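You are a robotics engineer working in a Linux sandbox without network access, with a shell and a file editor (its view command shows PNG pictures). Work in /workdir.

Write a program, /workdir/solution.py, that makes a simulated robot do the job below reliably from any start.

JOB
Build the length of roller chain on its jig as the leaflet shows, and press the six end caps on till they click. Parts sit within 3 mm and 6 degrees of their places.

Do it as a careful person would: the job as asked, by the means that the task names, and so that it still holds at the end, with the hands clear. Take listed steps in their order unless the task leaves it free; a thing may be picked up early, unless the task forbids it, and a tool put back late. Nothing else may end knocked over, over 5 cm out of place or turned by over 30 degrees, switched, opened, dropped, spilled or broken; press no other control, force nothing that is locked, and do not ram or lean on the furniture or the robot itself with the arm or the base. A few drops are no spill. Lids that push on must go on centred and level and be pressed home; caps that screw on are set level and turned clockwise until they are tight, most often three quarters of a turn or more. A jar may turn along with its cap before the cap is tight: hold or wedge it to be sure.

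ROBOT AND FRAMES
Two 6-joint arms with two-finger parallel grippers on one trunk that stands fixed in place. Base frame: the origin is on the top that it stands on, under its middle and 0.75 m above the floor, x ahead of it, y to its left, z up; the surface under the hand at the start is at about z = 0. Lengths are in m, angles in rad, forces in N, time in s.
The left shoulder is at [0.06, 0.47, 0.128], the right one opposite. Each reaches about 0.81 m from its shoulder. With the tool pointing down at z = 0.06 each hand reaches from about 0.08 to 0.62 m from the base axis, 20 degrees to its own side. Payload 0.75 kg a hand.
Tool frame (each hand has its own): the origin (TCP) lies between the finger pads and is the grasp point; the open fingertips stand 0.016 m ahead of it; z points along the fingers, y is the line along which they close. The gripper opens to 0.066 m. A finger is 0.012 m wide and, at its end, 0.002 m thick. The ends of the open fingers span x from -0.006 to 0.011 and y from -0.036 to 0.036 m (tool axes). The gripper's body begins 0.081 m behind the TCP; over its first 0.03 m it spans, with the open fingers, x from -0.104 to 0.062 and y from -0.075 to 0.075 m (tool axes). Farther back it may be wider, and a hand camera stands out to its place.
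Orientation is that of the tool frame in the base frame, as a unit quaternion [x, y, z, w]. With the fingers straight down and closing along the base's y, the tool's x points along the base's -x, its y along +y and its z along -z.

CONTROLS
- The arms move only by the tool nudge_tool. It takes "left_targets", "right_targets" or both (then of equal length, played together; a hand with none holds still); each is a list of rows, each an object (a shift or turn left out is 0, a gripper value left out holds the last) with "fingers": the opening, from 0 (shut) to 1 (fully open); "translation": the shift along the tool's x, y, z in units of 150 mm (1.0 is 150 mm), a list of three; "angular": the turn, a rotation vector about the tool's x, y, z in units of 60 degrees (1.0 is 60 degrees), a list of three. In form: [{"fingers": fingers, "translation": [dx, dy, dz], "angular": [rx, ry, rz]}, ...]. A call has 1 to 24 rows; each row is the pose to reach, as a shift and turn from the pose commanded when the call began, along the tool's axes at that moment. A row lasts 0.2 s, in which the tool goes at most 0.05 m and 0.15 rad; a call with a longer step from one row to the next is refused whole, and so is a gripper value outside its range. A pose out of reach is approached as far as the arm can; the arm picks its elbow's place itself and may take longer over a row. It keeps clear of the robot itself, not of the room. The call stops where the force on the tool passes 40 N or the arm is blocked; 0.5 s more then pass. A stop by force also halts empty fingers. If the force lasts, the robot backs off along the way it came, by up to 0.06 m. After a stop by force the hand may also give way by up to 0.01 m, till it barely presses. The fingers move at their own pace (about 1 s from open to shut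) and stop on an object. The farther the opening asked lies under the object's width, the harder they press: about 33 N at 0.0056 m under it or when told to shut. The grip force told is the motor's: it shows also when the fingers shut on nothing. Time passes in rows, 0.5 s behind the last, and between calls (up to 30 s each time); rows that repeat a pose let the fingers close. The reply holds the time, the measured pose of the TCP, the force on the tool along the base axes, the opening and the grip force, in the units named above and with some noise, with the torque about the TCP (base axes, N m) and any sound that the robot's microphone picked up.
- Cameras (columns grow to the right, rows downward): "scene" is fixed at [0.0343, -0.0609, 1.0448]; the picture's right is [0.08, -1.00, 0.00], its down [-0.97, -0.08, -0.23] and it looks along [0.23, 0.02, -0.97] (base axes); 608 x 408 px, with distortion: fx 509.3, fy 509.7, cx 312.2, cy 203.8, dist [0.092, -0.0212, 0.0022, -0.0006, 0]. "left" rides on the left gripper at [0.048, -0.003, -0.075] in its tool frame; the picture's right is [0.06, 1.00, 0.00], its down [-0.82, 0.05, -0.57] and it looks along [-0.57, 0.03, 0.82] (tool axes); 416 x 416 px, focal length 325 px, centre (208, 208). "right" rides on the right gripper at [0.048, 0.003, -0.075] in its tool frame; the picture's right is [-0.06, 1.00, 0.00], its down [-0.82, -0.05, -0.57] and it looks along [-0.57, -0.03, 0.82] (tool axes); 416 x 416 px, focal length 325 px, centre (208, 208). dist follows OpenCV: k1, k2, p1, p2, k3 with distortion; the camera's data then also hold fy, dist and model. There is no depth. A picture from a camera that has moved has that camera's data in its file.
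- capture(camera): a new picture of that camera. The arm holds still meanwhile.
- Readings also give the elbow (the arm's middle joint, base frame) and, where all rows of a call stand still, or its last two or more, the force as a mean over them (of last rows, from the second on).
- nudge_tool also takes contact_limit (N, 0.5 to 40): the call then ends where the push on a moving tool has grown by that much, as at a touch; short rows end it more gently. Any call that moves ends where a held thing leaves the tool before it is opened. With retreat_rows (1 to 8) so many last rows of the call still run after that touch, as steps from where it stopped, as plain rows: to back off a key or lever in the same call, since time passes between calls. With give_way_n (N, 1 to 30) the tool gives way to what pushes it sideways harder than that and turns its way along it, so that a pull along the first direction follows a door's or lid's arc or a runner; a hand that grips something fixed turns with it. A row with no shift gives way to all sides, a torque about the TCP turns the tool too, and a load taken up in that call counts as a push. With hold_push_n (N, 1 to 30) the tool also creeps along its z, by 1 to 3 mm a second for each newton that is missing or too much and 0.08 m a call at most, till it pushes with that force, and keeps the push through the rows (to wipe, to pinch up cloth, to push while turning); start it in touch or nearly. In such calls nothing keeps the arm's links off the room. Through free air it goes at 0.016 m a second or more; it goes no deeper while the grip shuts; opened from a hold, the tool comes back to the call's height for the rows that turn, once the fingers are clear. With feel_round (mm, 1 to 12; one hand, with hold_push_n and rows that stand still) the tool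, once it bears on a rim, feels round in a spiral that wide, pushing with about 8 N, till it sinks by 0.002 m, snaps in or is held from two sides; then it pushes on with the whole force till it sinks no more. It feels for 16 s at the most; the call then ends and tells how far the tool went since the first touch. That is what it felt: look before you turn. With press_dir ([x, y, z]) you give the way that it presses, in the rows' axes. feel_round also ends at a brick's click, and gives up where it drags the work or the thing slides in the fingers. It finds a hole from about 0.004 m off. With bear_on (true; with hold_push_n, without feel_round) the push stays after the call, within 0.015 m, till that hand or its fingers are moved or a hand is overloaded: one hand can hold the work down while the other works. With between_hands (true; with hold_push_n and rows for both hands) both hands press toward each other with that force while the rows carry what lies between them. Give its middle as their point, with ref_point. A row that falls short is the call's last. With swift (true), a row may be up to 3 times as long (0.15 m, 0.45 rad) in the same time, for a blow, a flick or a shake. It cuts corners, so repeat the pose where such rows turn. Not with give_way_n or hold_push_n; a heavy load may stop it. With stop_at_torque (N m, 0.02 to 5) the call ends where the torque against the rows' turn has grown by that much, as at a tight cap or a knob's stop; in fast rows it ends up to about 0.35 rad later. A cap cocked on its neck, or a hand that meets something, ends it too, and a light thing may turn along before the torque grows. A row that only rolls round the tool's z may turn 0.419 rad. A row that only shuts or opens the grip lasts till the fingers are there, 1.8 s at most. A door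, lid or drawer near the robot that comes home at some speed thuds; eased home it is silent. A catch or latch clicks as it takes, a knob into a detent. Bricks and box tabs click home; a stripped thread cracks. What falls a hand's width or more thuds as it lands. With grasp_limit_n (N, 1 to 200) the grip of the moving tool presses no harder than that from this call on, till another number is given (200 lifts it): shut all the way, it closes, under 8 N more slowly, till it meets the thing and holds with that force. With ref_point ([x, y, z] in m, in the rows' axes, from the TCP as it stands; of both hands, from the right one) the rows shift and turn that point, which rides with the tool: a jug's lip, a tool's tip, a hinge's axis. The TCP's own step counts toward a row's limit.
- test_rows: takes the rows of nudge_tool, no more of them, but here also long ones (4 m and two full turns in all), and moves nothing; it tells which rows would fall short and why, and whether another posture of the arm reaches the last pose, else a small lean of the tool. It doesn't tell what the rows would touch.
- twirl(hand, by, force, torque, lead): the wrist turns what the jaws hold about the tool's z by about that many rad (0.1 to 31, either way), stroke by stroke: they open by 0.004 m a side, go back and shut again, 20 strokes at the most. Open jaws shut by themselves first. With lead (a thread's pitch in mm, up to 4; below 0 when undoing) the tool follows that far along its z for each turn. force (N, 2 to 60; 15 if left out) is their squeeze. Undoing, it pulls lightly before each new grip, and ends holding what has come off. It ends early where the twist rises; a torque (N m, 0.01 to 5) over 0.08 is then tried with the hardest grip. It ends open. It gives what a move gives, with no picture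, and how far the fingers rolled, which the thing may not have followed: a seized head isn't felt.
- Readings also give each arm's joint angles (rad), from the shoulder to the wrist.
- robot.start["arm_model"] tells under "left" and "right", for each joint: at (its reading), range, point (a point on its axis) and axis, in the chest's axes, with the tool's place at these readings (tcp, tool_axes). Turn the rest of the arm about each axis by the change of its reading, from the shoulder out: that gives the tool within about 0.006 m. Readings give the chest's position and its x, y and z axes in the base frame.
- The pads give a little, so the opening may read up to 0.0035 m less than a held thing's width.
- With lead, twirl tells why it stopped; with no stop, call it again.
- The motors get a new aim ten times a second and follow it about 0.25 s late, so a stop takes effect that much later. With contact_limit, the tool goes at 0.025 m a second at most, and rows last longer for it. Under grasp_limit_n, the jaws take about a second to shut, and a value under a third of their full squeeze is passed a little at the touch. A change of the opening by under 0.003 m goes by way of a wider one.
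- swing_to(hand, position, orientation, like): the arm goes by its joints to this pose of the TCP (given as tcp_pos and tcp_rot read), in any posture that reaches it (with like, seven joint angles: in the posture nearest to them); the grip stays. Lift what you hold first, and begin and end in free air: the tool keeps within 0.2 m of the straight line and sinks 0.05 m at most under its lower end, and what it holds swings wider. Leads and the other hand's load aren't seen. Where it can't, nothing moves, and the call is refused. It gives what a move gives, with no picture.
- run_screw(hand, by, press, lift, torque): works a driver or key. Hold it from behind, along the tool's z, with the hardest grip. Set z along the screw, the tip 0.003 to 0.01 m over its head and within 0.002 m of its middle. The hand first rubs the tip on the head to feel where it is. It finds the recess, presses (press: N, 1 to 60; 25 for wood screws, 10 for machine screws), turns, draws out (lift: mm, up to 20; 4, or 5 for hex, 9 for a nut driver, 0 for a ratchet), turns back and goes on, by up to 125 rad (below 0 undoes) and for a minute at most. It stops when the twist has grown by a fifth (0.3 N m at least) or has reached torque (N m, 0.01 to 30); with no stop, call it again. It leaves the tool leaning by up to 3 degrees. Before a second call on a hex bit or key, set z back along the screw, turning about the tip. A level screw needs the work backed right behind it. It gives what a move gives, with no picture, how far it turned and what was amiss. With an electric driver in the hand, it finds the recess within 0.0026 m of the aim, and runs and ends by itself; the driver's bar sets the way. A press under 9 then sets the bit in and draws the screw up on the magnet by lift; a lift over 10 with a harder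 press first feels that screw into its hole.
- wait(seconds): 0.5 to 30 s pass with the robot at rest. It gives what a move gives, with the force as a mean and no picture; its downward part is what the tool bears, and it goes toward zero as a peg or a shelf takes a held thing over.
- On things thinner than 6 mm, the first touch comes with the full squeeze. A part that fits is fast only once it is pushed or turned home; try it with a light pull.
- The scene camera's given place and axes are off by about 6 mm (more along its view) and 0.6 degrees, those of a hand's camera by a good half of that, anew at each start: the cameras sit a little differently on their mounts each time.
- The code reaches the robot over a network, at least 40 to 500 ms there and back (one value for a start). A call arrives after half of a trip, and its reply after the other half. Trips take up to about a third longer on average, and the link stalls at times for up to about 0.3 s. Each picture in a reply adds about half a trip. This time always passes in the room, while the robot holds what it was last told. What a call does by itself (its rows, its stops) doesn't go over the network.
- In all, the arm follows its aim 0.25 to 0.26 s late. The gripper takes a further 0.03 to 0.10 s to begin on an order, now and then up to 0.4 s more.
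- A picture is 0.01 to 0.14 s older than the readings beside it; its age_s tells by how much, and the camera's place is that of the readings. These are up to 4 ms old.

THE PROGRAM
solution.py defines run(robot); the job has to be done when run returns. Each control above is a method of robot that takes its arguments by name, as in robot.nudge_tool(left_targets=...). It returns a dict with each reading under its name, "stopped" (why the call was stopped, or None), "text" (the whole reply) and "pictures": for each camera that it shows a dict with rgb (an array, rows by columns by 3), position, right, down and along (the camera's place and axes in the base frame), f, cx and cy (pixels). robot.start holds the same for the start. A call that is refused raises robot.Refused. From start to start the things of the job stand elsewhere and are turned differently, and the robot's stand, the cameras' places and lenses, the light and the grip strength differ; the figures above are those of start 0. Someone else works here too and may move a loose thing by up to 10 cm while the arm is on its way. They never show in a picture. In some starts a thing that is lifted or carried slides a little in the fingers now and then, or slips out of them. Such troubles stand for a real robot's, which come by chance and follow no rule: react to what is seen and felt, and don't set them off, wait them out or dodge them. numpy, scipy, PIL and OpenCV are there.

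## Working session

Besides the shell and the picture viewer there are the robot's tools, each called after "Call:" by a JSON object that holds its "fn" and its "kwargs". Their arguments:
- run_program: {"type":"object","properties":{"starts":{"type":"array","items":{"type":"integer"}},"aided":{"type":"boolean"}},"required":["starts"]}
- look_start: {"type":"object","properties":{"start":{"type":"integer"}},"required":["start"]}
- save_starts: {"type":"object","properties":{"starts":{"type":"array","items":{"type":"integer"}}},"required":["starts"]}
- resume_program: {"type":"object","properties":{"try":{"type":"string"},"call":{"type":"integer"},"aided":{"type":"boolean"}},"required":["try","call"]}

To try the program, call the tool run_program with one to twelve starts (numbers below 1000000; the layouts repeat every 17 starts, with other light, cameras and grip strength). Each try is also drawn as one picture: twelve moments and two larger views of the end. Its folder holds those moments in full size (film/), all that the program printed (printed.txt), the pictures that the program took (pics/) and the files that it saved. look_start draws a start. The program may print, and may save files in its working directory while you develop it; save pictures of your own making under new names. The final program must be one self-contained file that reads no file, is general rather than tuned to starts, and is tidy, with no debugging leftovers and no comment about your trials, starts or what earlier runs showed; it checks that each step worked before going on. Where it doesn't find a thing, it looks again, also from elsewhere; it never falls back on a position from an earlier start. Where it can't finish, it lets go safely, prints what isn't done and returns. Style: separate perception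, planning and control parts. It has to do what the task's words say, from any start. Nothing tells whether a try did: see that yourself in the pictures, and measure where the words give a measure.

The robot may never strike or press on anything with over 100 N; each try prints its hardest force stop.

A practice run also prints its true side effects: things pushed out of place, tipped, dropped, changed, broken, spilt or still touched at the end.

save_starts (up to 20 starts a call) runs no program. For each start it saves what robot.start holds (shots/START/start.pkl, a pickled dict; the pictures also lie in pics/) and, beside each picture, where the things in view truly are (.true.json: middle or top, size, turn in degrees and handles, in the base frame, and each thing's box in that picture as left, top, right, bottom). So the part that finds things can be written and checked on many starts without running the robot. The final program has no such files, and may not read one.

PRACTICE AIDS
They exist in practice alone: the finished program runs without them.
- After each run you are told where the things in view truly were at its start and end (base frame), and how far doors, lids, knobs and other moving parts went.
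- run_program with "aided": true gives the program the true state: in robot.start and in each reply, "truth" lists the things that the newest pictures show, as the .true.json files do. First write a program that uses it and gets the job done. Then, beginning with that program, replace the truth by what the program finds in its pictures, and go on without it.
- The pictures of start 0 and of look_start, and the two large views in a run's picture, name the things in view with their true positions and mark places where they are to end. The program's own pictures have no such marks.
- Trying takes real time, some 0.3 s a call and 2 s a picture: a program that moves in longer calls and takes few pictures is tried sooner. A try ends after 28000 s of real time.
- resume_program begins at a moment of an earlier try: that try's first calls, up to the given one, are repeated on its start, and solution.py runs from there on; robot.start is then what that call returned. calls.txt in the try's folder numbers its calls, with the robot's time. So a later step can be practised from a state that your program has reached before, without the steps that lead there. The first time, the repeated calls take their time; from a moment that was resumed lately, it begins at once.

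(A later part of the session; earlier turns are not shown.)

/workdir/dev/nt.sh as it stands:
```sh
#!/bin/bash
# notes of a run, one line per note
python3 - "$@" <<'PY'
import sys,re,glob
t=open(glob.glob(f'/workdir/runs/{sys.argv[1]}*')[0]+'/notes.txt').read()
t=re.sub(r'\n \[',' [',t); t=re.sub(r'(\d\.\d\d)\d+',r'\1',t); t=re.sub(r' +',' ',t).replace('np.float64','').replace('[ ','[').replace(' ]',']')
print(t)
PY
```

Call:
{"fn": "run_program", "kwargs": {"starts": [187,188,189,190,191,192,195,196,197,198,201,203], "aided": true}}

```text
start 187: the program ran to its end; ended at 3529 s after 1612 calls; force stops 0; side effects: none; picture: runs/029_start187/film.png
truly, at the start (base frame, m): pin link middle [0.425, 0.288, 0.073], turned -9.0 degrees; outer plate middle [0.132, 0.271, 0.025], turned -78.0 degrees; pin link middle [0.433, 0.144, 0.073], turned 50.0 degrees; outer plate middle [0.146, 0.202, 0.025], turned -78.0 degrees; pin link middle [0.374, -0.101, 0.073], turned 12.0 degrees; outer plate middle [0.161, 0.134, 0.025], turned -78.0 degrees; inner link middle [0.216, 0.083, 0.008], turned 177.0 degrees; inner link middle [0.323, -0.176, 0.007], turned -31.0 degrees; conveyor roller middle [0.273, -0.332, 0.07], turned -75.0 degrees; conveyor roller middle [0.29, -0.395, 0.07], turned -75.0 degrees; conveyor roller middle [0.307, -0.457, 0.07], turned -75.0 degrees; conveyor roller middle [0.331, -0.316, 0.07], turned -75.0 degrees; conveyor roller middle [0.348, -0.379, 0.07], turned -75.0 degrees; conveyor roller middle [0.365, -0.442, 0.07], turned -75.0 degrees; end cap middle [0.175, -0.358, 0.023], turned -75.0 degrees; end cap middle [0.192, -0.421, 0.023], turned -75.0 degrees
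truly, at the end (base frame, m): outer plate middle [0.26, -0.163, 0.037], turned -90.0 degrees; inner link middle [0.26, -0.068, 0.029], turned 90.0 degrees; inner link middle [0.26, -0.131, 0.029], turned -90.0 degrees; conveyor roller middle [0.26, -0.052, 0.092], turned 15.0 degrees; conveyor roller middle [0.261, -0.116, 0.092], turned 34.0 degrees; conveyor roller middle [0.26, -0.179, 0.092], turned 79.0 degrees; conveyor roller middle [0.26, -0.021, 0.092], turned 13.0 degrees; conveyor roller middle [0.261, -0.084, 0.092], turned -6.0 degrees; conveyor roller middle [0.26, -0.147, 0.092], turned -104.0 degrees; end cap middle [0.26, -0.052, 0.154], turned 129.0 degrees; end cap middle [0.26, -0.116, 0.154], turned 167.0 degrees; end cap middle [0.26, -0.179, 0.154], turned -172.0 degrees; end cap middle [0.26, -0.02, 0.154], turned 44.0 degrees; end cap middle [0.26, -0.084, 0.154], turned -79.0 degrees; end cap middle [0.26, -0.147, 0.154], turned -159.0 degrees; roller holder middle [0.271, -0.4, 0.018], turned -75.0 degrees
Setback: injected drop
Setback: the fingers do not get down to the inner link
Setback: the inner link lies badly in the fingers
Setback: injected drop
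Setback: something has moved: outer plate
The chain is built.
calls 1612 real 4705 cpu 381

start 188: the program ran to its end; ended at 2665 s after 1262 calls; force stops 0; side effects: none; picture: runs/029_start188/film.png
truly, at the start (base frame, m): pin link middle [0.249, 0.333, 0.073], turned -91.0 degrees; pin link middle [0.392, 0.167, 0.073], turned 76.0 degrees; pin link middle [0.18, 0.353, 0.073], turned -97.0 degrees; outer plate middle [0.215, 0.088, 0.025], turned -89.0 degrees; inner link middle [0.384, -0.073, 0.007], turned -138.0 degrees; inner link middle [0.122, 0.012, 0.007], turned -137.0 degrees; conveyor roller middle [0.33, -0.3, 0.07], turned -89.0 degrees; conveyor roller middle [0.331, -0.365, 0.07], turned -89.0 degrees; conveyor roller middle [0.332, -0.43, 0.07], turned -89.0 degrees; conveyor roller middle [0.39, -0.3, 0.07], turned -89.0 degrees; conveyor roller middle [0.391, -0.365, 0.07], turned -89.0 degrees; conveyor roller middle [0.392, -0.43, 0.07], turned -89.0 degrees; end cap middle [0.275, -0.301, 0.023], turned -89.0 degrees; end cap middle [0.276, -0.366, 0.023], turned -89.0 degrees; leaflet middle [0.567, -0.001, 0.133], turned -104.0 degrees; link holder middle [0.273, 0.158, 0.012], turned -89.0 degrees
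truly, at the end (base frame, m): pin link middle [0.26, -0.1, 0.084], turned 90.0 degrees; outer plate middle [0.26, -0.036, 0.037], turned 90.0 degrees; pin link middle [0.26, -0.036, 0.084], turned 90.0 degrees; outer plate middle [0.26, -0.1, 0.037], turned -90.0 degrees; pin link middle [0.26, -0.163, 0.084], turned 90.0 degrees; outer plate middle [0.26, -0.163, 0.037], turned -90.0 degrees; inner link middle [0.26, -0.132, 0.029], turned -90.0 degrees; inner link middle [0.26, -0.068, 0.029], turned 90.0 degrees; conveyor roller middle [0.26, -0.052, 0.092], turned 25.0 degrees; conveyor roller middle [0.26, -0.116, 0.092], turned 19.0 degrees; conveyor roller middle [0.26, -0.179, 0.092], turned -61.0 degrees; conveyor roller middle [0.261, -0.021, 0.092], turned 76.0 degrees; conveyor roller middle [0.26, -0.084, 0.092], turned 110.0 degrees; conveyor roller middle [0.261, -0.147, 0.092], turned 139.0 degrees; roller holder middle [0.311, -0.366, 0.018], turned -89.0 degrees; link holder middle [0.273, 0.158, 0.012], turned -89.0 degrees
Setback: injected drop
Setback: injected drop
Setback: stopped on the way up
The chain is built.
calls 1262 real 3618 cpu 178

start 189: the program ran to its end; ended at 3668 s after 1694 calls; force stops 0; side effects: none; picture: runs/029_start189/film.png
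truly, at the start (base frame, m): pin link middle [0.502, 0.122, 0.006], turned 71.0 degrees; outer plate middle [0.241, 0.233, 0.025], turned -89.0 degrees; pin link middle [0.35, -0.1, 0.073], turned 19.0 degrees; outer plate middle [0.241, 0.163, 0.025], turned -89.0 degrees; pin link middle [0.16, 0.291, 0.073], turned 51.0 degrees; outer plate middle [0.242, 0.093, 0.025], turned -89.0 degrees; inner link middle [0.148, -0.099, 0.007], turned 170.0 degrees; conveyor roller middle [0.338, -0.359, 0.07], turned -108.0 degrees; conveyor roller middle [0.317, -0.42, 0.07], turned -108.0 degrees; conveyor roller middle [0.296, -0.482, 0.07], turned -108.0 degrees; conveyor roller middle [0.395, -0.378, 0.07], turned -108.0 degrees; conveyor roller middle [0.374, -0.439, 0.07], turned -108.0 degrees; conveyor roller middle [0.353, -0.501, 0.07], turned -108.0 degrees; end cap middle [0.229, -0.247, 0.007], turned 37.0 degrees; end cap middle [0.22, -0.388, 0.023], turned -108.0 degrees; end cap middle [0.2, -0.45, 0.023], turned -108.0 degrees
truly, at the end (base frame, m): pin link middle [0.26, -0.1, 0.084], turned -90.0 degrees; outer plate middle [0.26, -0.036, 0.037], turned -90.0 degrees; pin link middle [0.26, -0.163, 0.084], turned -90.0 degrees; outer plate middle [0.26, -0.1, 0.037], turned 90.0 degrees; pin link middle [0.26, -0.036, 0.084], turned -90.0 degrees; outer plate middle [0.26, -0.163, 0.037], turned -90.0 degrees; inner link middle [0.26, -0.068, 0.029], turned 90.0 degrees; inner link middle [0.26, -0.131, 0.029], turned -90.0 degrees; conveyor roller middle [0.26, -0.02, 0.092], turned 38.0 degrees; conveyor roller middle [0.26, -0.084, 0.092], turned -83.0 degrees; conveyor roller middle [0.26, -0.148, 0.092], turned 68.0 degrees; conveyor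 roller middle [0.26, -0.052, 0.092], turned -85.0 degrees; conveyor roller middle [0.261, -0.115, 0.092], turned -144.0 degrees; conveyor roller middle [0.26, -0.179, 0.092], turned 99.0 degrees; end cap middle [0.26, -0.02, 0.154], turned -76.0 degrees; end cap middle [0.26, -0.084, 0.154], turned 49.0 degrees
Setback: injected drop
Setback: no pin link is found within reach
Setback: no pin link is found within reach
Setback: injected drop
The chain is built.
calls 1694 real 4938 cpu 662

start 190: the program ran to its end; ended at 3429 s after 1492 calls; force stops 0; side effects: none; picture: runs/029_start190/film.png
truly, at the start (base frame, m): pin link middle [0.425, 0.119, 0.073], turned -102.0 degrees; outer plate middle [0.206, 0.273, 0.025], turned -82.0 degrees; pin link middle [0.106, 0.31, 0.073], turned -20.0 degrees; outer plate middle [0.217, 0.204, 0.025], turned -82.0 degrees; pin link middle [0.127, -0.093, 0.073], turned -119.0 degrees; outer plate middle [0.227, 0.135, 0.025], turned -82.0 degrees; inner link middle [0.168, 0.213, 0.007], turned -67.0 degrees; inner link middle [0.39, -0.174, 0.007], turned -60.0 degrees; conveyor roller middle [0.313, -0.333, 0.07], turned -82.0 degrees; conveyor roller middle [0.323, -0.398, 0.07], turned -82.0 degrees; conveyor roller middle [0.332, -0.462, 0.07], turned -82.0 degrees; conveyor roller middle [0.373, -0.325, 0.07], turned -82.0 degrees; conveyor roller middle [0.382, -0.389, 0.07], turned -82.0 degrees; conveyor roller middle [0.392, -0.453, 0.07], turned -82.0 degrees; end cap middle [0.212, -0.348, 0.023], turned -82.0 degrees; end cap middle [0.222, -0.412, 0.023], turned -82.0 degrees
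truly, at the end (base frame, m): pin link middle [0.26, -0.036, 0.084], turned -90.0 degrees; outer plate middle [0.26, -0.036, 0.037], turned 90.0 degrees; pin link middle [0.26, -0.1, 0.084], turned 90.0 degrees; outer plate middle [0.26, -0.1, 0.037], turned 90.0 degrees; pin link middle [0.26, -0.163, 0.084], turned -90.0 degrees; inner link middle [0.26, -0.068, 0.029], turned -90.0 degrees; inner link middle [0.26, -0.132, 0.029], turned 90.0 degrees; conveyor roller middle [0.26, -0.052, 0.092], turned 34.0 degrees; conveyor roller middle [0.261, -0.116, 0.092], turned 33.0 degrees; conveyor roller middle [0.26, -0.179, 0.092], turned 70.0 degrees; conveyor roller middle [0.26, -0.021, 0.092], turned -105.0 degrees; conveyor roller middle [0.261, -0.084, 0.092], turned 70.0 degrees; conveyor roller middle [0.26, -0.148, 0.092], turned 85.0 degrees; end cap middle [0.26, -0.052, 0.154], turned -173.0 degrees; end cap middle [0.26, -0.116, 0.154], turned 69.0 degrees; end cap middle [0.26, -0.179, 0.154], turned -174.0 degrees
Setback: injected drop
Setback: stopped while lifting
Setback: stopped on the way up
Setback: injected drop
The chain is built.
calls 1492 real 4572 cpu 397

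start 191: the program ran to its end; ended at 2701 s after 1215 calls; force stops 0; side effects: none; picture: runs/029_start191/film.png
truly, at the start (base frame, m): pin link middle [0.406, 0.344, 0.073], turned 3.0 degrees; outer plate middle [0.215, 0.424, 0.025], turned -92.0 degrees; pin link middle [0.071, 0.202, 0.073], turned -37.0 degrees; outer plate middle [0.213, 0.354, 0.025], turned -92.0 degrees; pin link middle [0.163, 0.147, 0.073], turned 139.0 degrees; outer plate middle [0.21, 0.284, 0.025], turned -92.0 degrees; inner link middle [0.379, 0.132, 0.007], turned 159.0 degrees; inner link middle [0.436, 0.416, 0.007], turned -118.0 degrees; conveyor roller middle [0.256, -0.144, 0.07], turned -105.0 degrees; conveyor roller middle [0.239, -0.207, 0.07], turned -105.0 degrees; conveyor roller middle [0.222, -0.27, 0.07], turned -105.0 degrees; conveyor roller middle [0.314, -0.16, 0.07], turned -105.0 degrees; conveyor roller middle [0.297, -0.223, 0.07], turned -105.0 degrees; conveyor roller middle [0.28, -0.285, 0.07], turned -105.0 degrees; end cap middle [0.158, -0.117, 0.023], turned -105.0 degrees; end cap middle [0.141, -0.18, 0.023], turned -105.0 degrees
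truly, at the end (base frame, m): pin link middle [0.26, 0.163, 0.084], turned 90.0 degrees; outer plate middle [0.26, 0.163, 0.037], turned 90.0 degrees; pin link middle [0.26, 0.1, 0.084], turned -90.0 degrees; outer plate middle [0.26, 0.1, 0.037], turned -90.0 degrees; pin link middle [0.26, 0.037, 0.084], turned 90.0 degrees; outer plate middle [0.26, 0.037, 0.037], turned 90.0 degrees; inner link middle [0.26, 0.068, 0.029], turned -91.0 degrees; inner link middle [0.26, 0.132, 0.029], turned 90.0 degrees; conveyor roller middle [0.26, 0.179, 0.092], turned 145.0 degrees; conveyor roller middle [0.26, 0.116, 0.092], turned 52.0 degrees; conveyor roller middle [0.26, 0.053, 0.092], turned -16.0 degrees; conveyor roller middle [0.26, 0.147, 0.092], turned -97.0 degrees; conveyor roller middle [0.261, 0.084, 0.092], turned 35.0 degrees; conveyor roller middle [0.26, 0.021, 0.092], turned 158.0 degrees; end cap middle [0.26, 0.179, 0.154], turned -120.0 degrees; end cap middle [0.26, 0.116, 0.154], turned -115.0 degrees
Setback: injected drop
Setback: injected drop
The chain is built.
calls 1215 real 3971 cpu 228

start 192: the program ran to its end; ended at 2467 s after 1142 calls; force stops 0; side effects: none; picture: runs/029_start192/film.png
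truly, at the start (base frame, m): pin link middle [0.382, 0.288, 0.073], turned -89.0 degrees; outer plate middle [0.207, 0.227, 0.025], turned -95.0 degrees; pin link middle [0.391, -0.038, 0.073], turned 57.0 degrees; outer plate middle [0.201, 0.157, 0.025], turned -95.0 degrees; pin link middle [0.096, 0.067, 0.073], turned -100.0 degrees; outer plate middle [0.195, 0.088, 0.025], turned -95.0 degrees; inner link middle [0.163, 0.278, 0.007], turned 117.0 degrees; conveyor roller middle [0.295, -0.282, 0.07], turned -92.0 degrees; conveyor roller middle [0.292, -0.347, 0.07], turned -92.0 degrees; conveyor roller middle [0.29, -0.412, 0.07], turned -92.0 degrees; conveyor roller middle [0.355, -0.284, 0.07], turned -92.0 degrees; conveyor roller middle [0.352, -0.349, 0.07], turned -92.0 degrees; conveyor roller middle [0.35, -0.414, 0.07], turned -92.0 degrees; end cap middle [0.205, -0.229, 0.007], turned 50.0 degrees; end cap middle [0.191, -0.343, 0.023], turned -92.0 degrees; end cap middle [0.223, -0.498, 0.007], turned -55.0 degrees
truly, at the end (base frame, m): pin link middle [0.26, -0.036, 0.084], turned -90.0 degrees; outer plate middle [0.26, -0.036, 0.037], turned 91.0 degrees; pin link middle [0.26, -0.163, 0.084], turned 90.0 degrees; outer plate middle [0.261, -0.1, 0.037], turned 90.0 degrees; pin link middle [0.26, -0.1, 0.084], turned 90.0 degrees; outer plate middle [0.26, -0.163, 0.037], turned 90.0 degrees; inner link middle [0.26, -0.068, 0.029], turned -90.0 degrees; inner link middle [0.26, -0.132, 0.029], turned -90.0 degrees; conveyor roller middle [0.26, -0.02, 0.092], turned -70.0 degrees; conveyor roller middle [0.26, -0.084, 0.092], turned -93.0 degrees; conveyor roller middle [0.26, -0.148, 0.092], turned -98.0 degrees; conveyor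 roller middle [0.261, -0.053, 0.092], turned 36.0 degrees; conveyor roller middle [0.26, -0.116, 0.092], turned 67.0 degrees; conveyor roller middle [0.261, -0.179, 0.092], turned -92.0 degrees; end cap middle [0.26, -0.021, 0.154], turned -131.0 degrees; end cap middle [0.26, -0.084, 0.154], turned -72.0 degrees
Setback: injected drop
Setback: injected drop
The chain is built.
calls 1142 real 3578 cpu 179

start 195: the program ran to its end; ended at 3504 s after 1651 calls; force stops 0; side effects: none; picture: runs/029_start195/film.png
truly, at the start (base frame, m): pin link middle [0.187, 0.262, 0.073], turned 42.0 degrees; outer plate middle [0.216, 0.493, 0.025], turned -88.0 degrees; pin link middle [0.231, 0.48, 0.031], turned -83.0 degrees; outer plate middle [0.224, 0.422, 0.025], turned -88.0 degrees; pin link middle [0.153, 0.148, 0.073], turned 53.0 degrees; outer plate middle [0.226, 0.352, 0.025], turned -88.0 degrees; inner link middle [0.283, 0.356, 0.023], turned 19.0 degrees; inner link middle [0.407, 0.206, 0.007], turned 120.0 degrees; conveyor roller middle [0.219, -0.122, 0.07], turned -100.0 degrees; conveyor roller middle [0.207, -0.186, 0.07], turned -100.0 degrees; conveyor roller middle [0.196, -0.25, 0.07], turned -100.0 degrees; conveyor roller middle [0.278, -0.133, 0.07], turned -100.0 degrees; conveyor roller middle [0.266, -0.197, 0.07], turned -100.0 degrees; conveyor roller middle [0.255, -0.261, 0.07], turned -100.0 degrees; end cap middle [0.119, -0.104, 0.023], turned -100.0 degrees; end cap middle [0.107, -0.168, 0.023], turned -100.0 degrees
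truly, at the end (base frame, m): pin link middle [0.26, 0.1, 0.084], turned -90.0 degrees; outer plate middle [0.26, 0.163, 0.037], turned -90.0 degrees; pin link middle [0.26, 0.163, 0.084], turned 90.0 degrees; outer plate middle [0.26, 0.1, 0.037], turned -90.0 degrees; pin link middle [0.26, 0.037, 0.084], turned 90.0 degrees; outer plate middle [0.26, 0.037, 0.037], turned -90.0 degrees; inner link middle [0.26, 0.132, 0.029], turned 90.0 degrees; inner link middle [0.26, 0.069, 0.029], turned -90.0 degrees; conveyor roller middle [0.26, 0.179, 0.092], turned 170.0 degrees; conveyor roller middle [0.26, 0.116, 0.092], turned -135.0 degrees; conveyor roller middle [0.26, 0.053, 0.092], turned 32.0 degrees; conveyor roller middle [0.26, 0.148, 0.092], turned -151.0 degrees; conveyor roller middle [0.26, 0.084, 0.092], turned -168.0 degrees; conveyor roller middle [0.26, 0.021, 0.092], turned -106.0 degrees; end cap middle [0.26, 0.179, 0.154], turned -119.0 degrees; end cap middle [0.26, 0.116, 0.154], turned -97.0 degrees
Setback: stopped while lifting
Setback: injected drop
Setback: out of reach
Setback: out of reach
Setback: injected drop
The chain is built.
calls 1651 real 4761 cpu 408

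start 196: the program ran to its end; ended at 2539 s after 1047 calls; force stops 0; side effects: none; picture: runs/029_start196/film.png
truly, at the start (base frame, m): pin link middle [0.195, 0.077, 0.073], turned 118.0 degrees; pin link middle [0.35, -0.01, 0.073], turned -9.0 degrees; pin link middle [0.423, 0.33, 0.073], turned 104.0 degrees; outer plate middle [0.211, 0.263, 0.025], turned -95.0 degrees; inner link middle [0.133, 0.368, 0.007], turned 175.0 degrees; inner link middle [0.361, 0.408, 0.023], turned -44.0 degrees; conveyor roller middle [0.283, -0.208, 0.07], turned -89.0 degrees; conveyor roller middle [0.284, -0.273, 0.07], turned -89.0 degrees; conveyor roller middle [0.286, -0.338, 0.07], turned -89.0 degrees; conveyor roller middle [0.343, -0.206, 0.07], turned -89.0 degrees; conveyor roller middle [0.344, -0.271, 0.07], turned -89.0 degrees; conveyor roller middle [0.346, -0.336, 0.07], turned -89.0 degrees; end cap middle [0.181, -0.211, 0.023], turned -89.0 degrees; end cap middle [0.182, -0.276, 0.023], turned -89.0 degrees; end cap middle [0.184, -0.341, 0.023], turned -89.0 degrees; end cap middle [0.228, -0.209, 0.023], turned -89.0 degrees
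truly, at the end (base frame, m): pin link middle [0.26, 0.0, 0.084], turned 90.0 degrees; outer plate middle [0.224, 0.403, 0.025], turned -95.0 degrees; pin link middle [0.26, -0.063, 0.084], turned -90.0 degrees; outer plate middle [0.217, 0.333, 0.025], turned -95.0 degrees; pin link middle [0.26, 0.063, 0.084], turned 90.0 degrees; outer plate middle [0.211, 0.263, 0.025], turned -95.0 degrees; inner link middle [0.133, 0.368, 0.007], turned 175.0 degrees; inner link middle [0.26, 0.032, 0.029], turned -90.0 degrees; conveyor roller middle [0.283, -0.208, 0.07], turned -89.0 degrees; conveyor roller middle [0.284, -0.273, 0.07], turned -89.0 degrees; conveyor roller middle [0.286, -0.338, 0.07], turned -89.0 degrees; conveyor roller middle [0.343, -0.206, 0.07], turned -89.0 degrees; conveyor roller middle [0.344, -0.271, 0.07], turned -89.0 degrees; conveyor roller middle [0.346, -0.336, 0.07], turned -89.0 degrees; end cap middle [0.181, -0.211, 0.023], turned -89.0 degrees; end cap middle [0.182, -0.276, 0.023], turned -89.0 degrees
Setback: the pin link does not go on
Setback: stopped on the way down
Setback: stopped on the way down
Setback: stopped on the way down
Setback: stopped on the way down
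Setback: stopped on the way down
Setback: stopped on the way down
Not done: inner link 2, outer plate 1, outer plate 2, outer plate 3, roller 1, roller 2, roller 3, roller 4, roller 5, roller 6, end cap 1, end cap 2, end cap 3, end cap 4, end cap 5, end cap 6
calls 1047 real 3101 cpu 269

start 197: the program ran to its end; ended at 2465 s after 1190 calls; force stops 0; side effects: none; picture: runs/029_start197/film.png
truly, at the start (base frame, m): pin link middle [0.38, 0.145, 0.073], turned -80.0 degrees; outer plate middle [0.206, 0.423, 0.025], turned -92.0 degrees; pin link middle [0.357, 0.01, 0.073], turned 84.0 degrees; outer plate middle [0.203, 0.353, 0.025], turned -92.0 degrees; pin link middle [0.397, 0.409, 0.073], turned -178.0 degrees; outer plate middle [0.2, 0.283, 0.025], turned -92.0 degrees; inner link middle [0.115, 0.301, 0.007], turned -21.0 degrees; inner link middle [0.192, 0.026, 0.007], turned 85.0 degrees; conveyor roller middle [0.26, -0.17, 0.07], turned -87.0 degrees; conveyor roller middle [0.264, -0.234, 0.07], turned -87.0 degrees; conveyor roller middle [0.267, -0.299, 0.07], turned -87.0 degrees; conveyor roller middle [0.32, -0.166, 0.07], turned -87.0 degrees; conveyor roller middle [0.323, -0.231, 0.07], turned -87.0 degrees; conveyor roller middle [0.327, -0.296, 0.07], turned -87.0 degrees; end cap middle [0.158, -0.176, 0.023], turned -87.0 degrees; end cap middle [0.162, -0.241, 0.023], turned -87.0 degrees
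truly, at the end (base frame, m): pin link middle [0.26, 0.05, 0.084], turned 90.0 degrees; outer plate middle [0.26, 0.114, 0.037], turned 90.0 degrees; pin link middle [0.26, -0.013, 0.084], turned 90.0 degrees; outer plate middle [0.26, 0.05, 0.037], turned -90.0 degrees; pin link middle [0.26, 0.114, 0.084], turned -90.0 degrees; outer plate middle [0.26, -0.013, 0.037], turned -90.0 degrees; inner link middle [0.26, 0.082, 0.029], turned -90.0 degrees; inner link middle [0.26, 0.019, 0.029], turned 90.0 degrees; conveyor roller middle [0.26, 0.098, 0.092], turned -123.0 degrees; conveyor roller middle [0.26, 0.034, 0.092], turned 145.0 degrees; conveyor roller middle [0.26, -0.029, 0.092], turned -43.0 degrees; conveyor roller middle [0.26, 0.13, 0.092], turned -157.0 degrees; conveyor roller middle [0.261, 0.066, 0.092], turned 160.0 degrees; conveyor roller middle [0.26, 0.003, 0.092], turned 1.0 degrees; end cap middle [0.26, 0.098, 0.154], turned 135.0 degrees; end cap middle [0.26, 0.034, 0.154], turned -130.0 degrees
Setback: injected drop
Setback: injected drop
The chain is built.
calls 1190 real 3519 cpu 166

start 198: the program ran to its end; ended at 1586 s after 634 calls; force stops 0; side effects: none; picture: runs/029_start198/film.png
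truly, at the start (base frame, m): pin link middle [0.408, 0.088, 0.073], turned 99.0 degrees; pin link middle [0.078, 0.299, 0.073], turned -71.0 degrees; pin link middle [0.344, 0.093, 0.073], turned -7.0 degrees; outer plate middle [0.217, 0.21, 0.025], turned -90.0 degrees; inner link middle [0.389, 0.218, 0.014], turned 169.0 degrees; inner link middle [0.374, 0.436, 0.007], turned -177.0 degrees; conveyor roller middle [0.315, -0.241, 0.07], turned -93.0 degrees; conveyor roller middle [0.311, -0.306, 0.07], turned -93.0 degrees; conveyor roller middle [0.308, -0.371, 0.07], turned -93.0 degrees; conveyor roller middle [0.375, -0.244, 0.07], turned -93.0 degrees; conveyor roller middle [0.371, -0.309, 0.07], turned -93.0 degrees; conveyor roller middle [0.368, -0.374, 0.07], turned -93.0 degrees; end cap middle [0.227, -0.148, 0.007], turned -134.0 degrees; end cap middle [0.21, -0.301, 0.023], turned -93.0 degrees; end cap middle [0.206, -0.366, 0.023], turned -93.0 degrees; end cap middle [0.26, -0.239, 0.023], turned -93.0 degrees
truly, at the end (base frame, m): pin link middle [0.419, 0.016, 0.006], turned 3.0 degrees; outer plate middle [0.217, 0.35, 0.025], turned -90.0 degrees; pin link middle [0.26, 0.064, 0.084], turned 90.0 degrees; outer plate middle [0.217, 0.28, 0.025], turned -90.0 degrees; pin link middle [0.26, 0.0, 0.084], turned 90.0 degrees; outer plate middle [0.217, 0.21, 0.025], turned -90.0 degrees; inner link middle [0.389, 0.218, 0.014], turned 169.0 degrees; inner link middle [0.374, 0.436, 0.007], turned -177.0 degrees; conveyor roller middle [0.315, -0.241, 0.07], turned -93.0 degrees; conveyor roller middle [0.311, -0.306, 0.07], turned -93.0 degrees; conveyor roller middle [0.308, -0.371, 0.07], turned -93.0 degrees; conveyor roller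 middle [0.375, -0.244, 0.07], turned -93.0 degrees; conveyor roller middle [0.371, -0.309, 0.07], turned -93.0 degrees; conveyor roller middle [0.368, -0.374, 0.07], turned -93.0 degrees; end cap middle [0.227, -0.148, 0.007], turned -134.0 degrees; end cap middle [0.21, -0.301, 0.023], turned -93.0 degrees
Setback: injected drop
Setback: stopped on the way
Setback: no pin link is found within reach
Setback: no pin link is found within reach
Setback: no pin link is found within reach
Setback: no pin link is found within reach
Not done: pin link 3, inner link 1, inner link 2, outer plate 1, outer plate 2, outer plate 3, roller 1, roller 2, roller 3, roller 4, roller 5, roller 6, end cap 1, end cap 2, end cap 3, end cap 4, end cap 5, end cap 6
calls 634 real 2423 cpu 395

start 201: the program ran to its end; ended at 2378 s after 1252 calls; force stops 0; side effects: none; picture: runs/029_start201/film.png
truly, at the start (base frame, m): pin link middle [0.141, 0.291, 0.073], turned 30.0 degrees; outer plate middle [0.217, 0.45, 0.025], turned -90.0 degrees; pin link middle [0.383, 0.129, 0.073], turned 78.0 degrees; pin link middle [0.144, 0.209, 0.073], turned -116.0 degrees; outer plate middle [0.217, 0.31, 0.025], turned -90.0 degrees; inner link middle [0.219, 0.528, 0.007], turned -78.0 degrees; inner link middle [0.319, 0.531, 0.007], turned 133.0 degrees; conveyor roller middle [0.312, -0.151, 0.07], turned -85.0 degrees; conveyor roller middle [0.317, -0.215, 0.07], turned -85.0 degrees; conveyor roller middle [0.323, -0.28, 0.07], turned -85.0 degrees; conveyor roller middle [0.371, -0.146, 0.07], turned -85.0 degrees; conveyor roller middle [0.377, -0.21, 0.07], turned -85.0 degrees; conveyor roller middle [0.383, -0.275, 0.07], turned -85.0 degrees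; end cap middle [0.21, -0.159, 0.023], turned -85.0 degrees; end cap middle [0.216, -0.224, 0.023], turned -85.0 degrees; end cap middle [0.221, -0.289, 0.023], turned -85.0 degrees
truly, at the end (base frame, m): pin link middle [0.26, 0.164, 0.084], turned 90.0 degrees; outer plate middle [0.26, 0.163, 0.037], turned 90.0 degrees; pin link middle [0.26, 0.037, 0.084], turned 90.0 degrees; outer plate middle [0.26, 0.1, 0.037], turned 90.0 degrees; pin link middle [0.26, 0.1, 0.084], turned -90.0 degrees; outer plate middle [0.26, 0.037, 0.037], turned 90.0 degrees; inner link middle [0.26, 0.069, 0.029], turned -90.0 degrees; inner link middle [0.26, 0.132, 0.029], turned -90.0 degrees; conveyor roller middle [0.26, 0.148, 0.092], turned -127.0 degrees; conveyor roller middle [0.26, 0.084, 0.092], turned 64.0 degrees; conveyor roller middle [0.26, 0.021, 0.092], turned 94.0 degrees; conveyor roller middle [0.26, 0.18, 0.092], turned -157.0 degrees; conveyor roller middle [0.26, 0.116, 0.092], turned 84.0 degrees; conveyor roller middle [0.26, 0.053, 0.092], turned 173.0 degrees; end cap middle [0.26, 0.148, 0.154], turned -105.0 degrees; end cap middle [0.26, 0.084, 0.154], turned -157.0 degrees
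Setback: injected drop
Setback: injected drop
The chain is built.
calls 1252 real 3565 cpu 227

start 203: the program ran to its end; ended at 2831 s after 1440 calls; force stops 0; side effects: none; picture: runs/029_start203/film.png
truly, at the start (base frame, m): pin link middle [0.099, 0.184, 0.073], turned -146.0 degrees; outer plate middle [0.202, 0.28, 0.025], turned -90.0 degrees; pin link middle [0.409, 0.001, 0.073], turned 141.0 degrees; outer plate middle [0.202, 0.21, 0.025], turned -90.0 degrees; pin link middle [0.416, 0.225, 0.073], turned -63.0 degrees; outer plate middle [0.203, 0.14, 0.025], turned -90.0 degrees; inner link middle [0.191, 0.346, 0.007], turned 146.0 degrees; inner link middle [0.149, -0.118, 0.007], turned 25.0 degrees; conveyor roller middle [0.272, -0.329, 0.07], turned -68.0 degrees; conveyor roller middle [0.297, -0.389, 0.07], turned -68.0 degrees; conveyor roller middle [0.321, -0.449, 0.07], turned -68.0 degrees; conveyor roller middle [0.327, -0.306, 0.07], turned -68.0 degrees; conveyor roller middle [0.352, -0.366, 0.07], turned -68.0 degrees; conveyor roller middle [0.377, -0.426, 0.07], turned -68.0 degrees; end cap middle [0.178, -0.368, 0.023], turned -68.0 degrees; end cap middle [0.202, -0.428, 0.023], turned -68.0 degrees
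truly, at the end (base frame, m): pin link middle [0.26, -0.164, 0.084], turned 90.0 degrees; outer plate middle [0.26, -0.036, 0.037], turned 90.0 degrees; pin link middle [0.26, -0.1, 0.084], turned 90.0 degrees; outer plate middle [0.26, -0.1, 0.037], turned 90.0 degrees; pin link middle [0.26, -0.036, 0.084], turned 90.0 degrees; outer plate middle [0.26, -0.164, 0.037], turned -90.0 degrees; inner link middle [0.26, -0.068, 0.029], turned -90.0 degrees; inner link middle [0.26, -0.132, 0.029], turned -90.0 degrees; conveyor roller middle [0.26, -0.052, 0.092], turned -68.0 degrees; conveyor roller middle [0.26, -0.116, 0.092], turned 123.0 degrees; conveyor roller middle [0.26, -0.18, 0.092], turned 95.0 degrees; conveyor roller middle [0.26, -0.02, 0.092], turned -66.0 degrees; conveyor roller middle [0.26, -0.084, 0.092], turned -25.0 degrees; conveyor roller middle [0.26, -0.148, 0.092], turned 108.0 degrees; end cap middle [0.26, -0.052, 0.154], turned 88.0 degrees; end cap middle [0.26, -0.116, 0.154], turned -175.0 degrees
Setback: injected drop
Setback: the inner link is not as it seemed
Setback: injected drop
Setback: stopped on the way up
The chain is built.
calls 1440 real 3970 cpu 279
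```

```bash
cd /workdir/dev; ./nt.sh 029_start196 | grep -vE "errors|settled|side|close|found" | cut -c1-210 | head -90
```

```text
#117 calibrated 22 [(0.87), (0.89)] [260.5 2.7 0.] -89.64
#122 MOVE pin link 1 left 0.9 [421.7 333.7 72.3] slot w 37.1 lean 25 at [0. 0. 80.] deep 4.0
#131 take miss [0.1 -0.1 -0.1] open 36.0
#136 in hand 0.81 [0.8 0.4 -0.5 -0.2 0.6 0.4]
#144 dip [[0.1 -0.3 -6.] [-0.1 -0.3 -6.1]]
#145 in hand 0.7 [0.7 0.3 -0.7 -0.3 1.5 0.6]
#145 enter [[0.5 -0.2 -5.7] [0.2 -0.2 -5.8]]
#146 slid 4.43 [0.4 -0.3 1.4]
#154 seat pin link 1 0.67 0.67 0.5
#159 MOVE pin link 2 right 0.7 [195.6 79.8 72.] slot w 37.1 lean 35 at [0. 0. 45.] deep 12.0
#167 take miss [0. 0.6 -2.4] open 36.0
#172 in hand 0.82 [-1.4 -0.3 -2.3 0.1 -0.1 0.4]
#180 dip [[-0.1 0.2 -3.4] [-0.1 0.2 -3.5]]
#182 in hand 0.78 [-1.4 -0.3 -2.2 0.1 -0.1 0.3]
#182 enter [[0.1 0.3 -8.5] [0.2 0.3 -8.9]]
#183 slid 1.51 [0.5 0.7 1.4]
#190 seat pin link 2 0.64 0.64 0.5
#195 MOVE pin link 3 left 0.3 [350.8 -6.9 72.8] slot w 37.1 lean 45 at [0. 0. 45.] deep 4.0
#203 take miss [0.7 -0. 0.3] open 35.8
#208 in hand 0.8 [1.8 0.4 1.6 -4. 0.3 -3.7]
#213 dip [[0.6 -0.3 -2.2] [0.6 -0.3 -2.1]]
#215 in hand 0.79 [1.8 0.4 1.6 -4.2 0.5 -3.8]
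#215 enter [[0.5 -0.6 -2.] [0.5 -0.6 -1.7]]
#217 in hand 0.86 [1.8 0.3 1.6 -4.4 0.6 -3.9]
#227 dip [[-0.1 -0.1 -0.7] [-0.2 -0.1 -0.8]]
#229 in hand 0.66 [1.8 0.3 1.6 -4.4 0.7 -3.9]
#229 enter [[0.2 0.2 -4.] [0.1 0.2 -3.8]]
#231 in hand 0.83 [1.9 0.3 1.6 -4.4 0.5 -4.]
#240 dip [[-1. -1.6 2.7] [-0.8 -1.6 2.7]]
#242 in hand 0.79 [1.8 0.3 1.6 -4.4 0.5 -3.9]
#242 enter [[-0. -1. -1.5] [0.2 -1. -1.3]]
#244 in hand 0.83 [1.8 0.3 1.6 -4.5 0.6 -3.9]
#248 dip [[0. -1. -0.2] [0.1 -1. 0.]]
#250 in hand 0.82 [1.9 0.3 1.5 -4.5 0.6 -4.]
#250 enter [[0.5 -3.2 0.3] [0.3 -3.2 0.4]]
#252 in hand 0.83 [1.9 0.3 1.5 -4.6 0.5 -4.]
#257 dip [[-0.6 -1.7 1.8] [-0.5 -1.7 1.7]]
#259 in hand 0.79 [1.8 0.3 1.5 -4.5 0.6 -3.9]
#259 enter [[-1.6 -2.7 0.] [-1.3 -2.7 -0.]]
#261 in hand 0.84 [1.9 0.3 1.6 -4.5 0.5 -3.9]
#265 dip [[-0.4 -2.6 3.2] [-0.4 -2.6 2.9]]
#267 in hand 0.78 [1.8 0.4 1.6 -4.6 0.5 -4.]
#267 enter [[-0.2 -2.3 -1.6] [-0.2 -2.3 -1.7]]
#269 in hand 0.83 [1.9 0.4 1.6 -4.6 0.5 -4.]
#274 dip [[-0.1 -0.6 1.9] [-0.1 -0.6 1.6]]
#276 in hand 0.82 [1.8 0.4 1.6 -4.7 0.7 -4.1]
#276 enter [[-0.7 -1.6 0.2] [-0.8 -1.6 0.]]
#278 in hand 0.83 [1.8 0.4 1.5 -4.7 0.7 -4.1]
#283 dip [[0.6 0.2 -1.2] [0.5 0.2 -1.2]]
#285 in hand 0.79 [1.8 0.4 1.5 -4.7 0.7 -4.2]
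#285 enter [[0.8 -0.7 -1.6] [0.6 -0.7 -1.6]]
#287 in hand 0.86 [1.8 0.4 1.6 -4.8 0.7 -4.2]
#292 dip [[-0.7 -0.3 0.5] [-0.5 -0.3 0.7]]
#294 in hand 0.8 [1.8 0.4 1.6 -4.7 0.7 -4.2]
#294 enter [[-0.9 0.4 -1.5] [-0.7 0.4 -1.1]]
#296 in hand 0.84 [1.8 0.4 1.6 -4.8 0.7 -4.3]
#304 dip [[0.2 -1.9 2.5] [0.5 -1.9 2.5]]
#306 in hand 0.79 [1.8 0.4 1.5 -4.8 0.7 -4.3]
#306 enter [[0.7 -2.9 0.1] [1. -2.9 0.1]]
#308 in hand 0.82 [1.7 0.4 1.7 -4.9 0.9 -4.3]
#317 dip [[0.2 -0.8 1.2] [0.2 -0.8 1.2]]
#319 in hand 0.8 [1.8 0.4 1.6 -4.9 0.9 -4.3]
#319 enter [[0.8 -2.1 0.1] [0.7 -2.1 0.1]]
#321 in hand 0.83 [1.8 0.4 1.6 -4.9 1. -4.4]
#333 dip [[0.4 -0.2 -0.3] [0.2 -0.2 -0.3]]
#335 in hand 0.77 [1.8 0.4 1.6 -4.9 0.8 -4.5]
#335 enter [[0.3 -2.2 -1.6] [-0.1 -2.2 -1.6]]
#337 in hand 0.81 [1.8 0.4 1.6 -4.9 0.9 -4.4]
#341 dip [[0.7 -1.4 -0.3] [0.7 -1.4 -0.1]]
#343 in hand 0.81 [1.8 0.4 1.5 -5.1 0.9 -4.5]
#343 enter [[1. -3.7 0.5] [0.9 -3.7 0.8]]
#345 in hand 0.83 [1.8 0.3 1.5 -5. 0.9 -4.5]
#349 dip [[-0.3 -2.1 1.1] [-0. -2.1 1.]]
#351 in hand 0.78 [1.8 0.4 1.5 -5.1 1.1 -4.5]
#351 enter [[-1.7 -2.7 -1.8] [-1.3 -2.7 -1.6]]
#353 in hand 0.81 [1.8 0.4 1.6 -5.1 1. -4.6]
#358 dip [[1. -0.1 -0.4] [0.9 -0.1 -0.4]]
#360 in hand 0.79 [1.8 0.4 1.5 -5.2 1.1 -4.6]
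#360 enter [[1.8 -1.3 0.2] [1.6 -1.3 0.2]]
#362 in hand 0.84 [1.8 0.4 1.5 -5.2 1.2 -4.6]
#368 dip [[1. -0.1 1.1] [1. -0.1 1.1]]
#370 in hand 0.79 [1.8 0.4 1.5 -5.2 1.1 -4.7]
#370 enter [[1.8 -0.8 -1.1] [1.7 -0.8 -1.1]]
#372 in hand 0.83 [1.8 0.4 1.5 -5.1 1.2 -4.6]
#375 dip [[0.6 -1.2 -0.1] [0.5 -1.2 0.1]]
#377 in hand 0.81 [1.7 0.4 1.6 -5.4 2.1 -5.1]
#377 enter [[1.1 -2.9 0.1] [0.8 -2.9 0.2]]
#379 in hand 0.82 [1.7 0.4 1.6 -5.4 1.9 -5.]
#379 SETBACK the pin link does not go on
#384 in hand 0.84 [1.7 0.4 1.7 -5.6 2.4 -5.1]
```

```bash
cd /workdir/dev; ./nt.sh 029_start198 | grep -vE "errors|settled" | cut -c1-210 | tail -32; sed -i "s/02\[2458\]_/029_/" b9.py; python b9.py
```

```text
#223 enter [[0.3 -0.7 -8.4] [0.2 -0.7 -7.7]]
#224 slid 2.17 [-0. -0.7 2.7]
#232 seat pin link 2 0.69 0.69 0.5
#236 side 0.72 [0.1 -0.1 0.2 -0.1 0. 0.2]
#236 MOVE pin link 3 left 0.8 [409. 88.2 72.8] slot w 37.1 lean 35 at [0. 0. 45.] deep 12.0
#239 close 0.7 0.67 60 [-0.3 -0.1 0. -0. 0.1 -0.1]
#249 take miss [-0.1 0.5 -1.3] open 36.0
#251 INJECT pin link [402.6 89.3 140.9]
#252 heard thud
#253 SETBACK injected drop
#256 !! stopped in row 9 (left hand): the held thing left the tool; the commanded pose is now the measured one []
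#256 heard thud
#256 SETBACK stopped on the way
#331 seat pin link 3 -0.05 -0.02 5.0
#331 found [0, 2, 3, 6, 6] 2
#365 found [1, 2, 3, 6, 6] 2
#370 seat pin link 1 0.65 0.65 0.5
#375 seat pin link 2 0.67 0.67 0.5
#375 SETBACK no pin link is found within reach
#451 found [1, 2, 3, 6, 6] 2
#455 seat pin link 1 0.7 0.7 0.5
#461 seat pin link 2 0.66 0.66 0.5
#461 SETBACK no pin link is found within reach
#533 found [1, 2, 3, 6, 6] 2
#537 seat pin link 1 0.68 0.68 0.5
#543 seat pin link 2 0.66 0.66 0.5
#543 SETBACK no pin link is found within reach
#619 found [1, 2, 3, 6, 6] 2
#624 seat pin link 1 0.69 0.69 0.5
#630 seat pin link 2 0.65 0.65 0.5
#630 SETBACK no pin link is found within reach

029_start196 567 left row 11 12 short 0.007 r 137 az -47 z 42 axes rad [-66. -65. -39.] open 34 guard 9.8 / end 14.9 upper 63 [ 51.   0. -80.  19.] q [ 30.  -8. 145.  12.  72.  17.]
029_start196 664 left row 12 12 short 0.003 r 141 az -46 z 43 axes rad [-67. -63. -39.] open 34 guard 14.7 / end 14.1 upper 67 [ 51.   0. -80.  19.] q [ 30.  -7. 144.  12.  72.  16.]
029_start196 762 left row 11 12 short 0.005 r 139 az -48 z 46 axes rad [ 66.  65. -37.] open 24 guard 14.2 / end 13.6 upper 42 [ -89.   -7. -114.   31.] q [  31.   -9.  144.   12.   72. -163.]
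029_start196 855 left row 11 12 short 0.004 r 141 az -47 z 42 axes rad [-67. -64. -38.] open 34 guard 14.2 / end 14.1 upper 66 [ 51.   0. -80.  19.] q [ 30.  -8. 144.  12.  72.  16.]
029_start196 950 left row 11 12 short 0.006 r 135 az -47 z 46 axes rad [ 66.  65. -37.] open 34 guard 7.4 / end 12.9 upper 39 [ -89.   -7. -114.   31.] q [  30.  -10.  145.   12.   72. -164.]
029_start196 1043 left row 12 13 short 0.012 r 136 az -58 z 43 axes rad [-55.  63. -55.] open 51 guard 4.0 / end 8.8 upper 76 [ 11.  -41.  -44.   15.5] q [ 77.   3. 139. -13.  81. -13.]
```

```bash
cd /workdir; ls; wc -l src/*.py; ls runs | tail -8; cat dev/build.sh
```

```text
dev
pics
runs
shots
solution.py
src
start0
   109 src/a_geometry.py
   126 src/b_shape.py
   180 src/c_models.py
    95 src/d_kinematics.py
   270 src/e_vision.py
    59 src/f_calibration.py
   344 src/g_find.py
   131 src/h_planning.py
   239 src/hh_moves.py
   142 src/i_control.py
   193 src/j_hand.py
   256 src/k_job.py
  2144 total
029_start191
029_start192
029_start195
029_start196
029_start197
029_start198
029_start201
029_start203
#!/bin/bash
cd /workdir
export LC_ALL=C
if [ "$1" = final ]; then cat src/*.py | grep -v '^ *note(' > solution.py
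elif [ "$1" = inject ]; then cat src/*.py dev/devwrap.py dev/inject.py > solution.py
else cat src/*.py dev/devwrap.py > solution.py; fi
python -c "import solution" && wc -l solution.py
```

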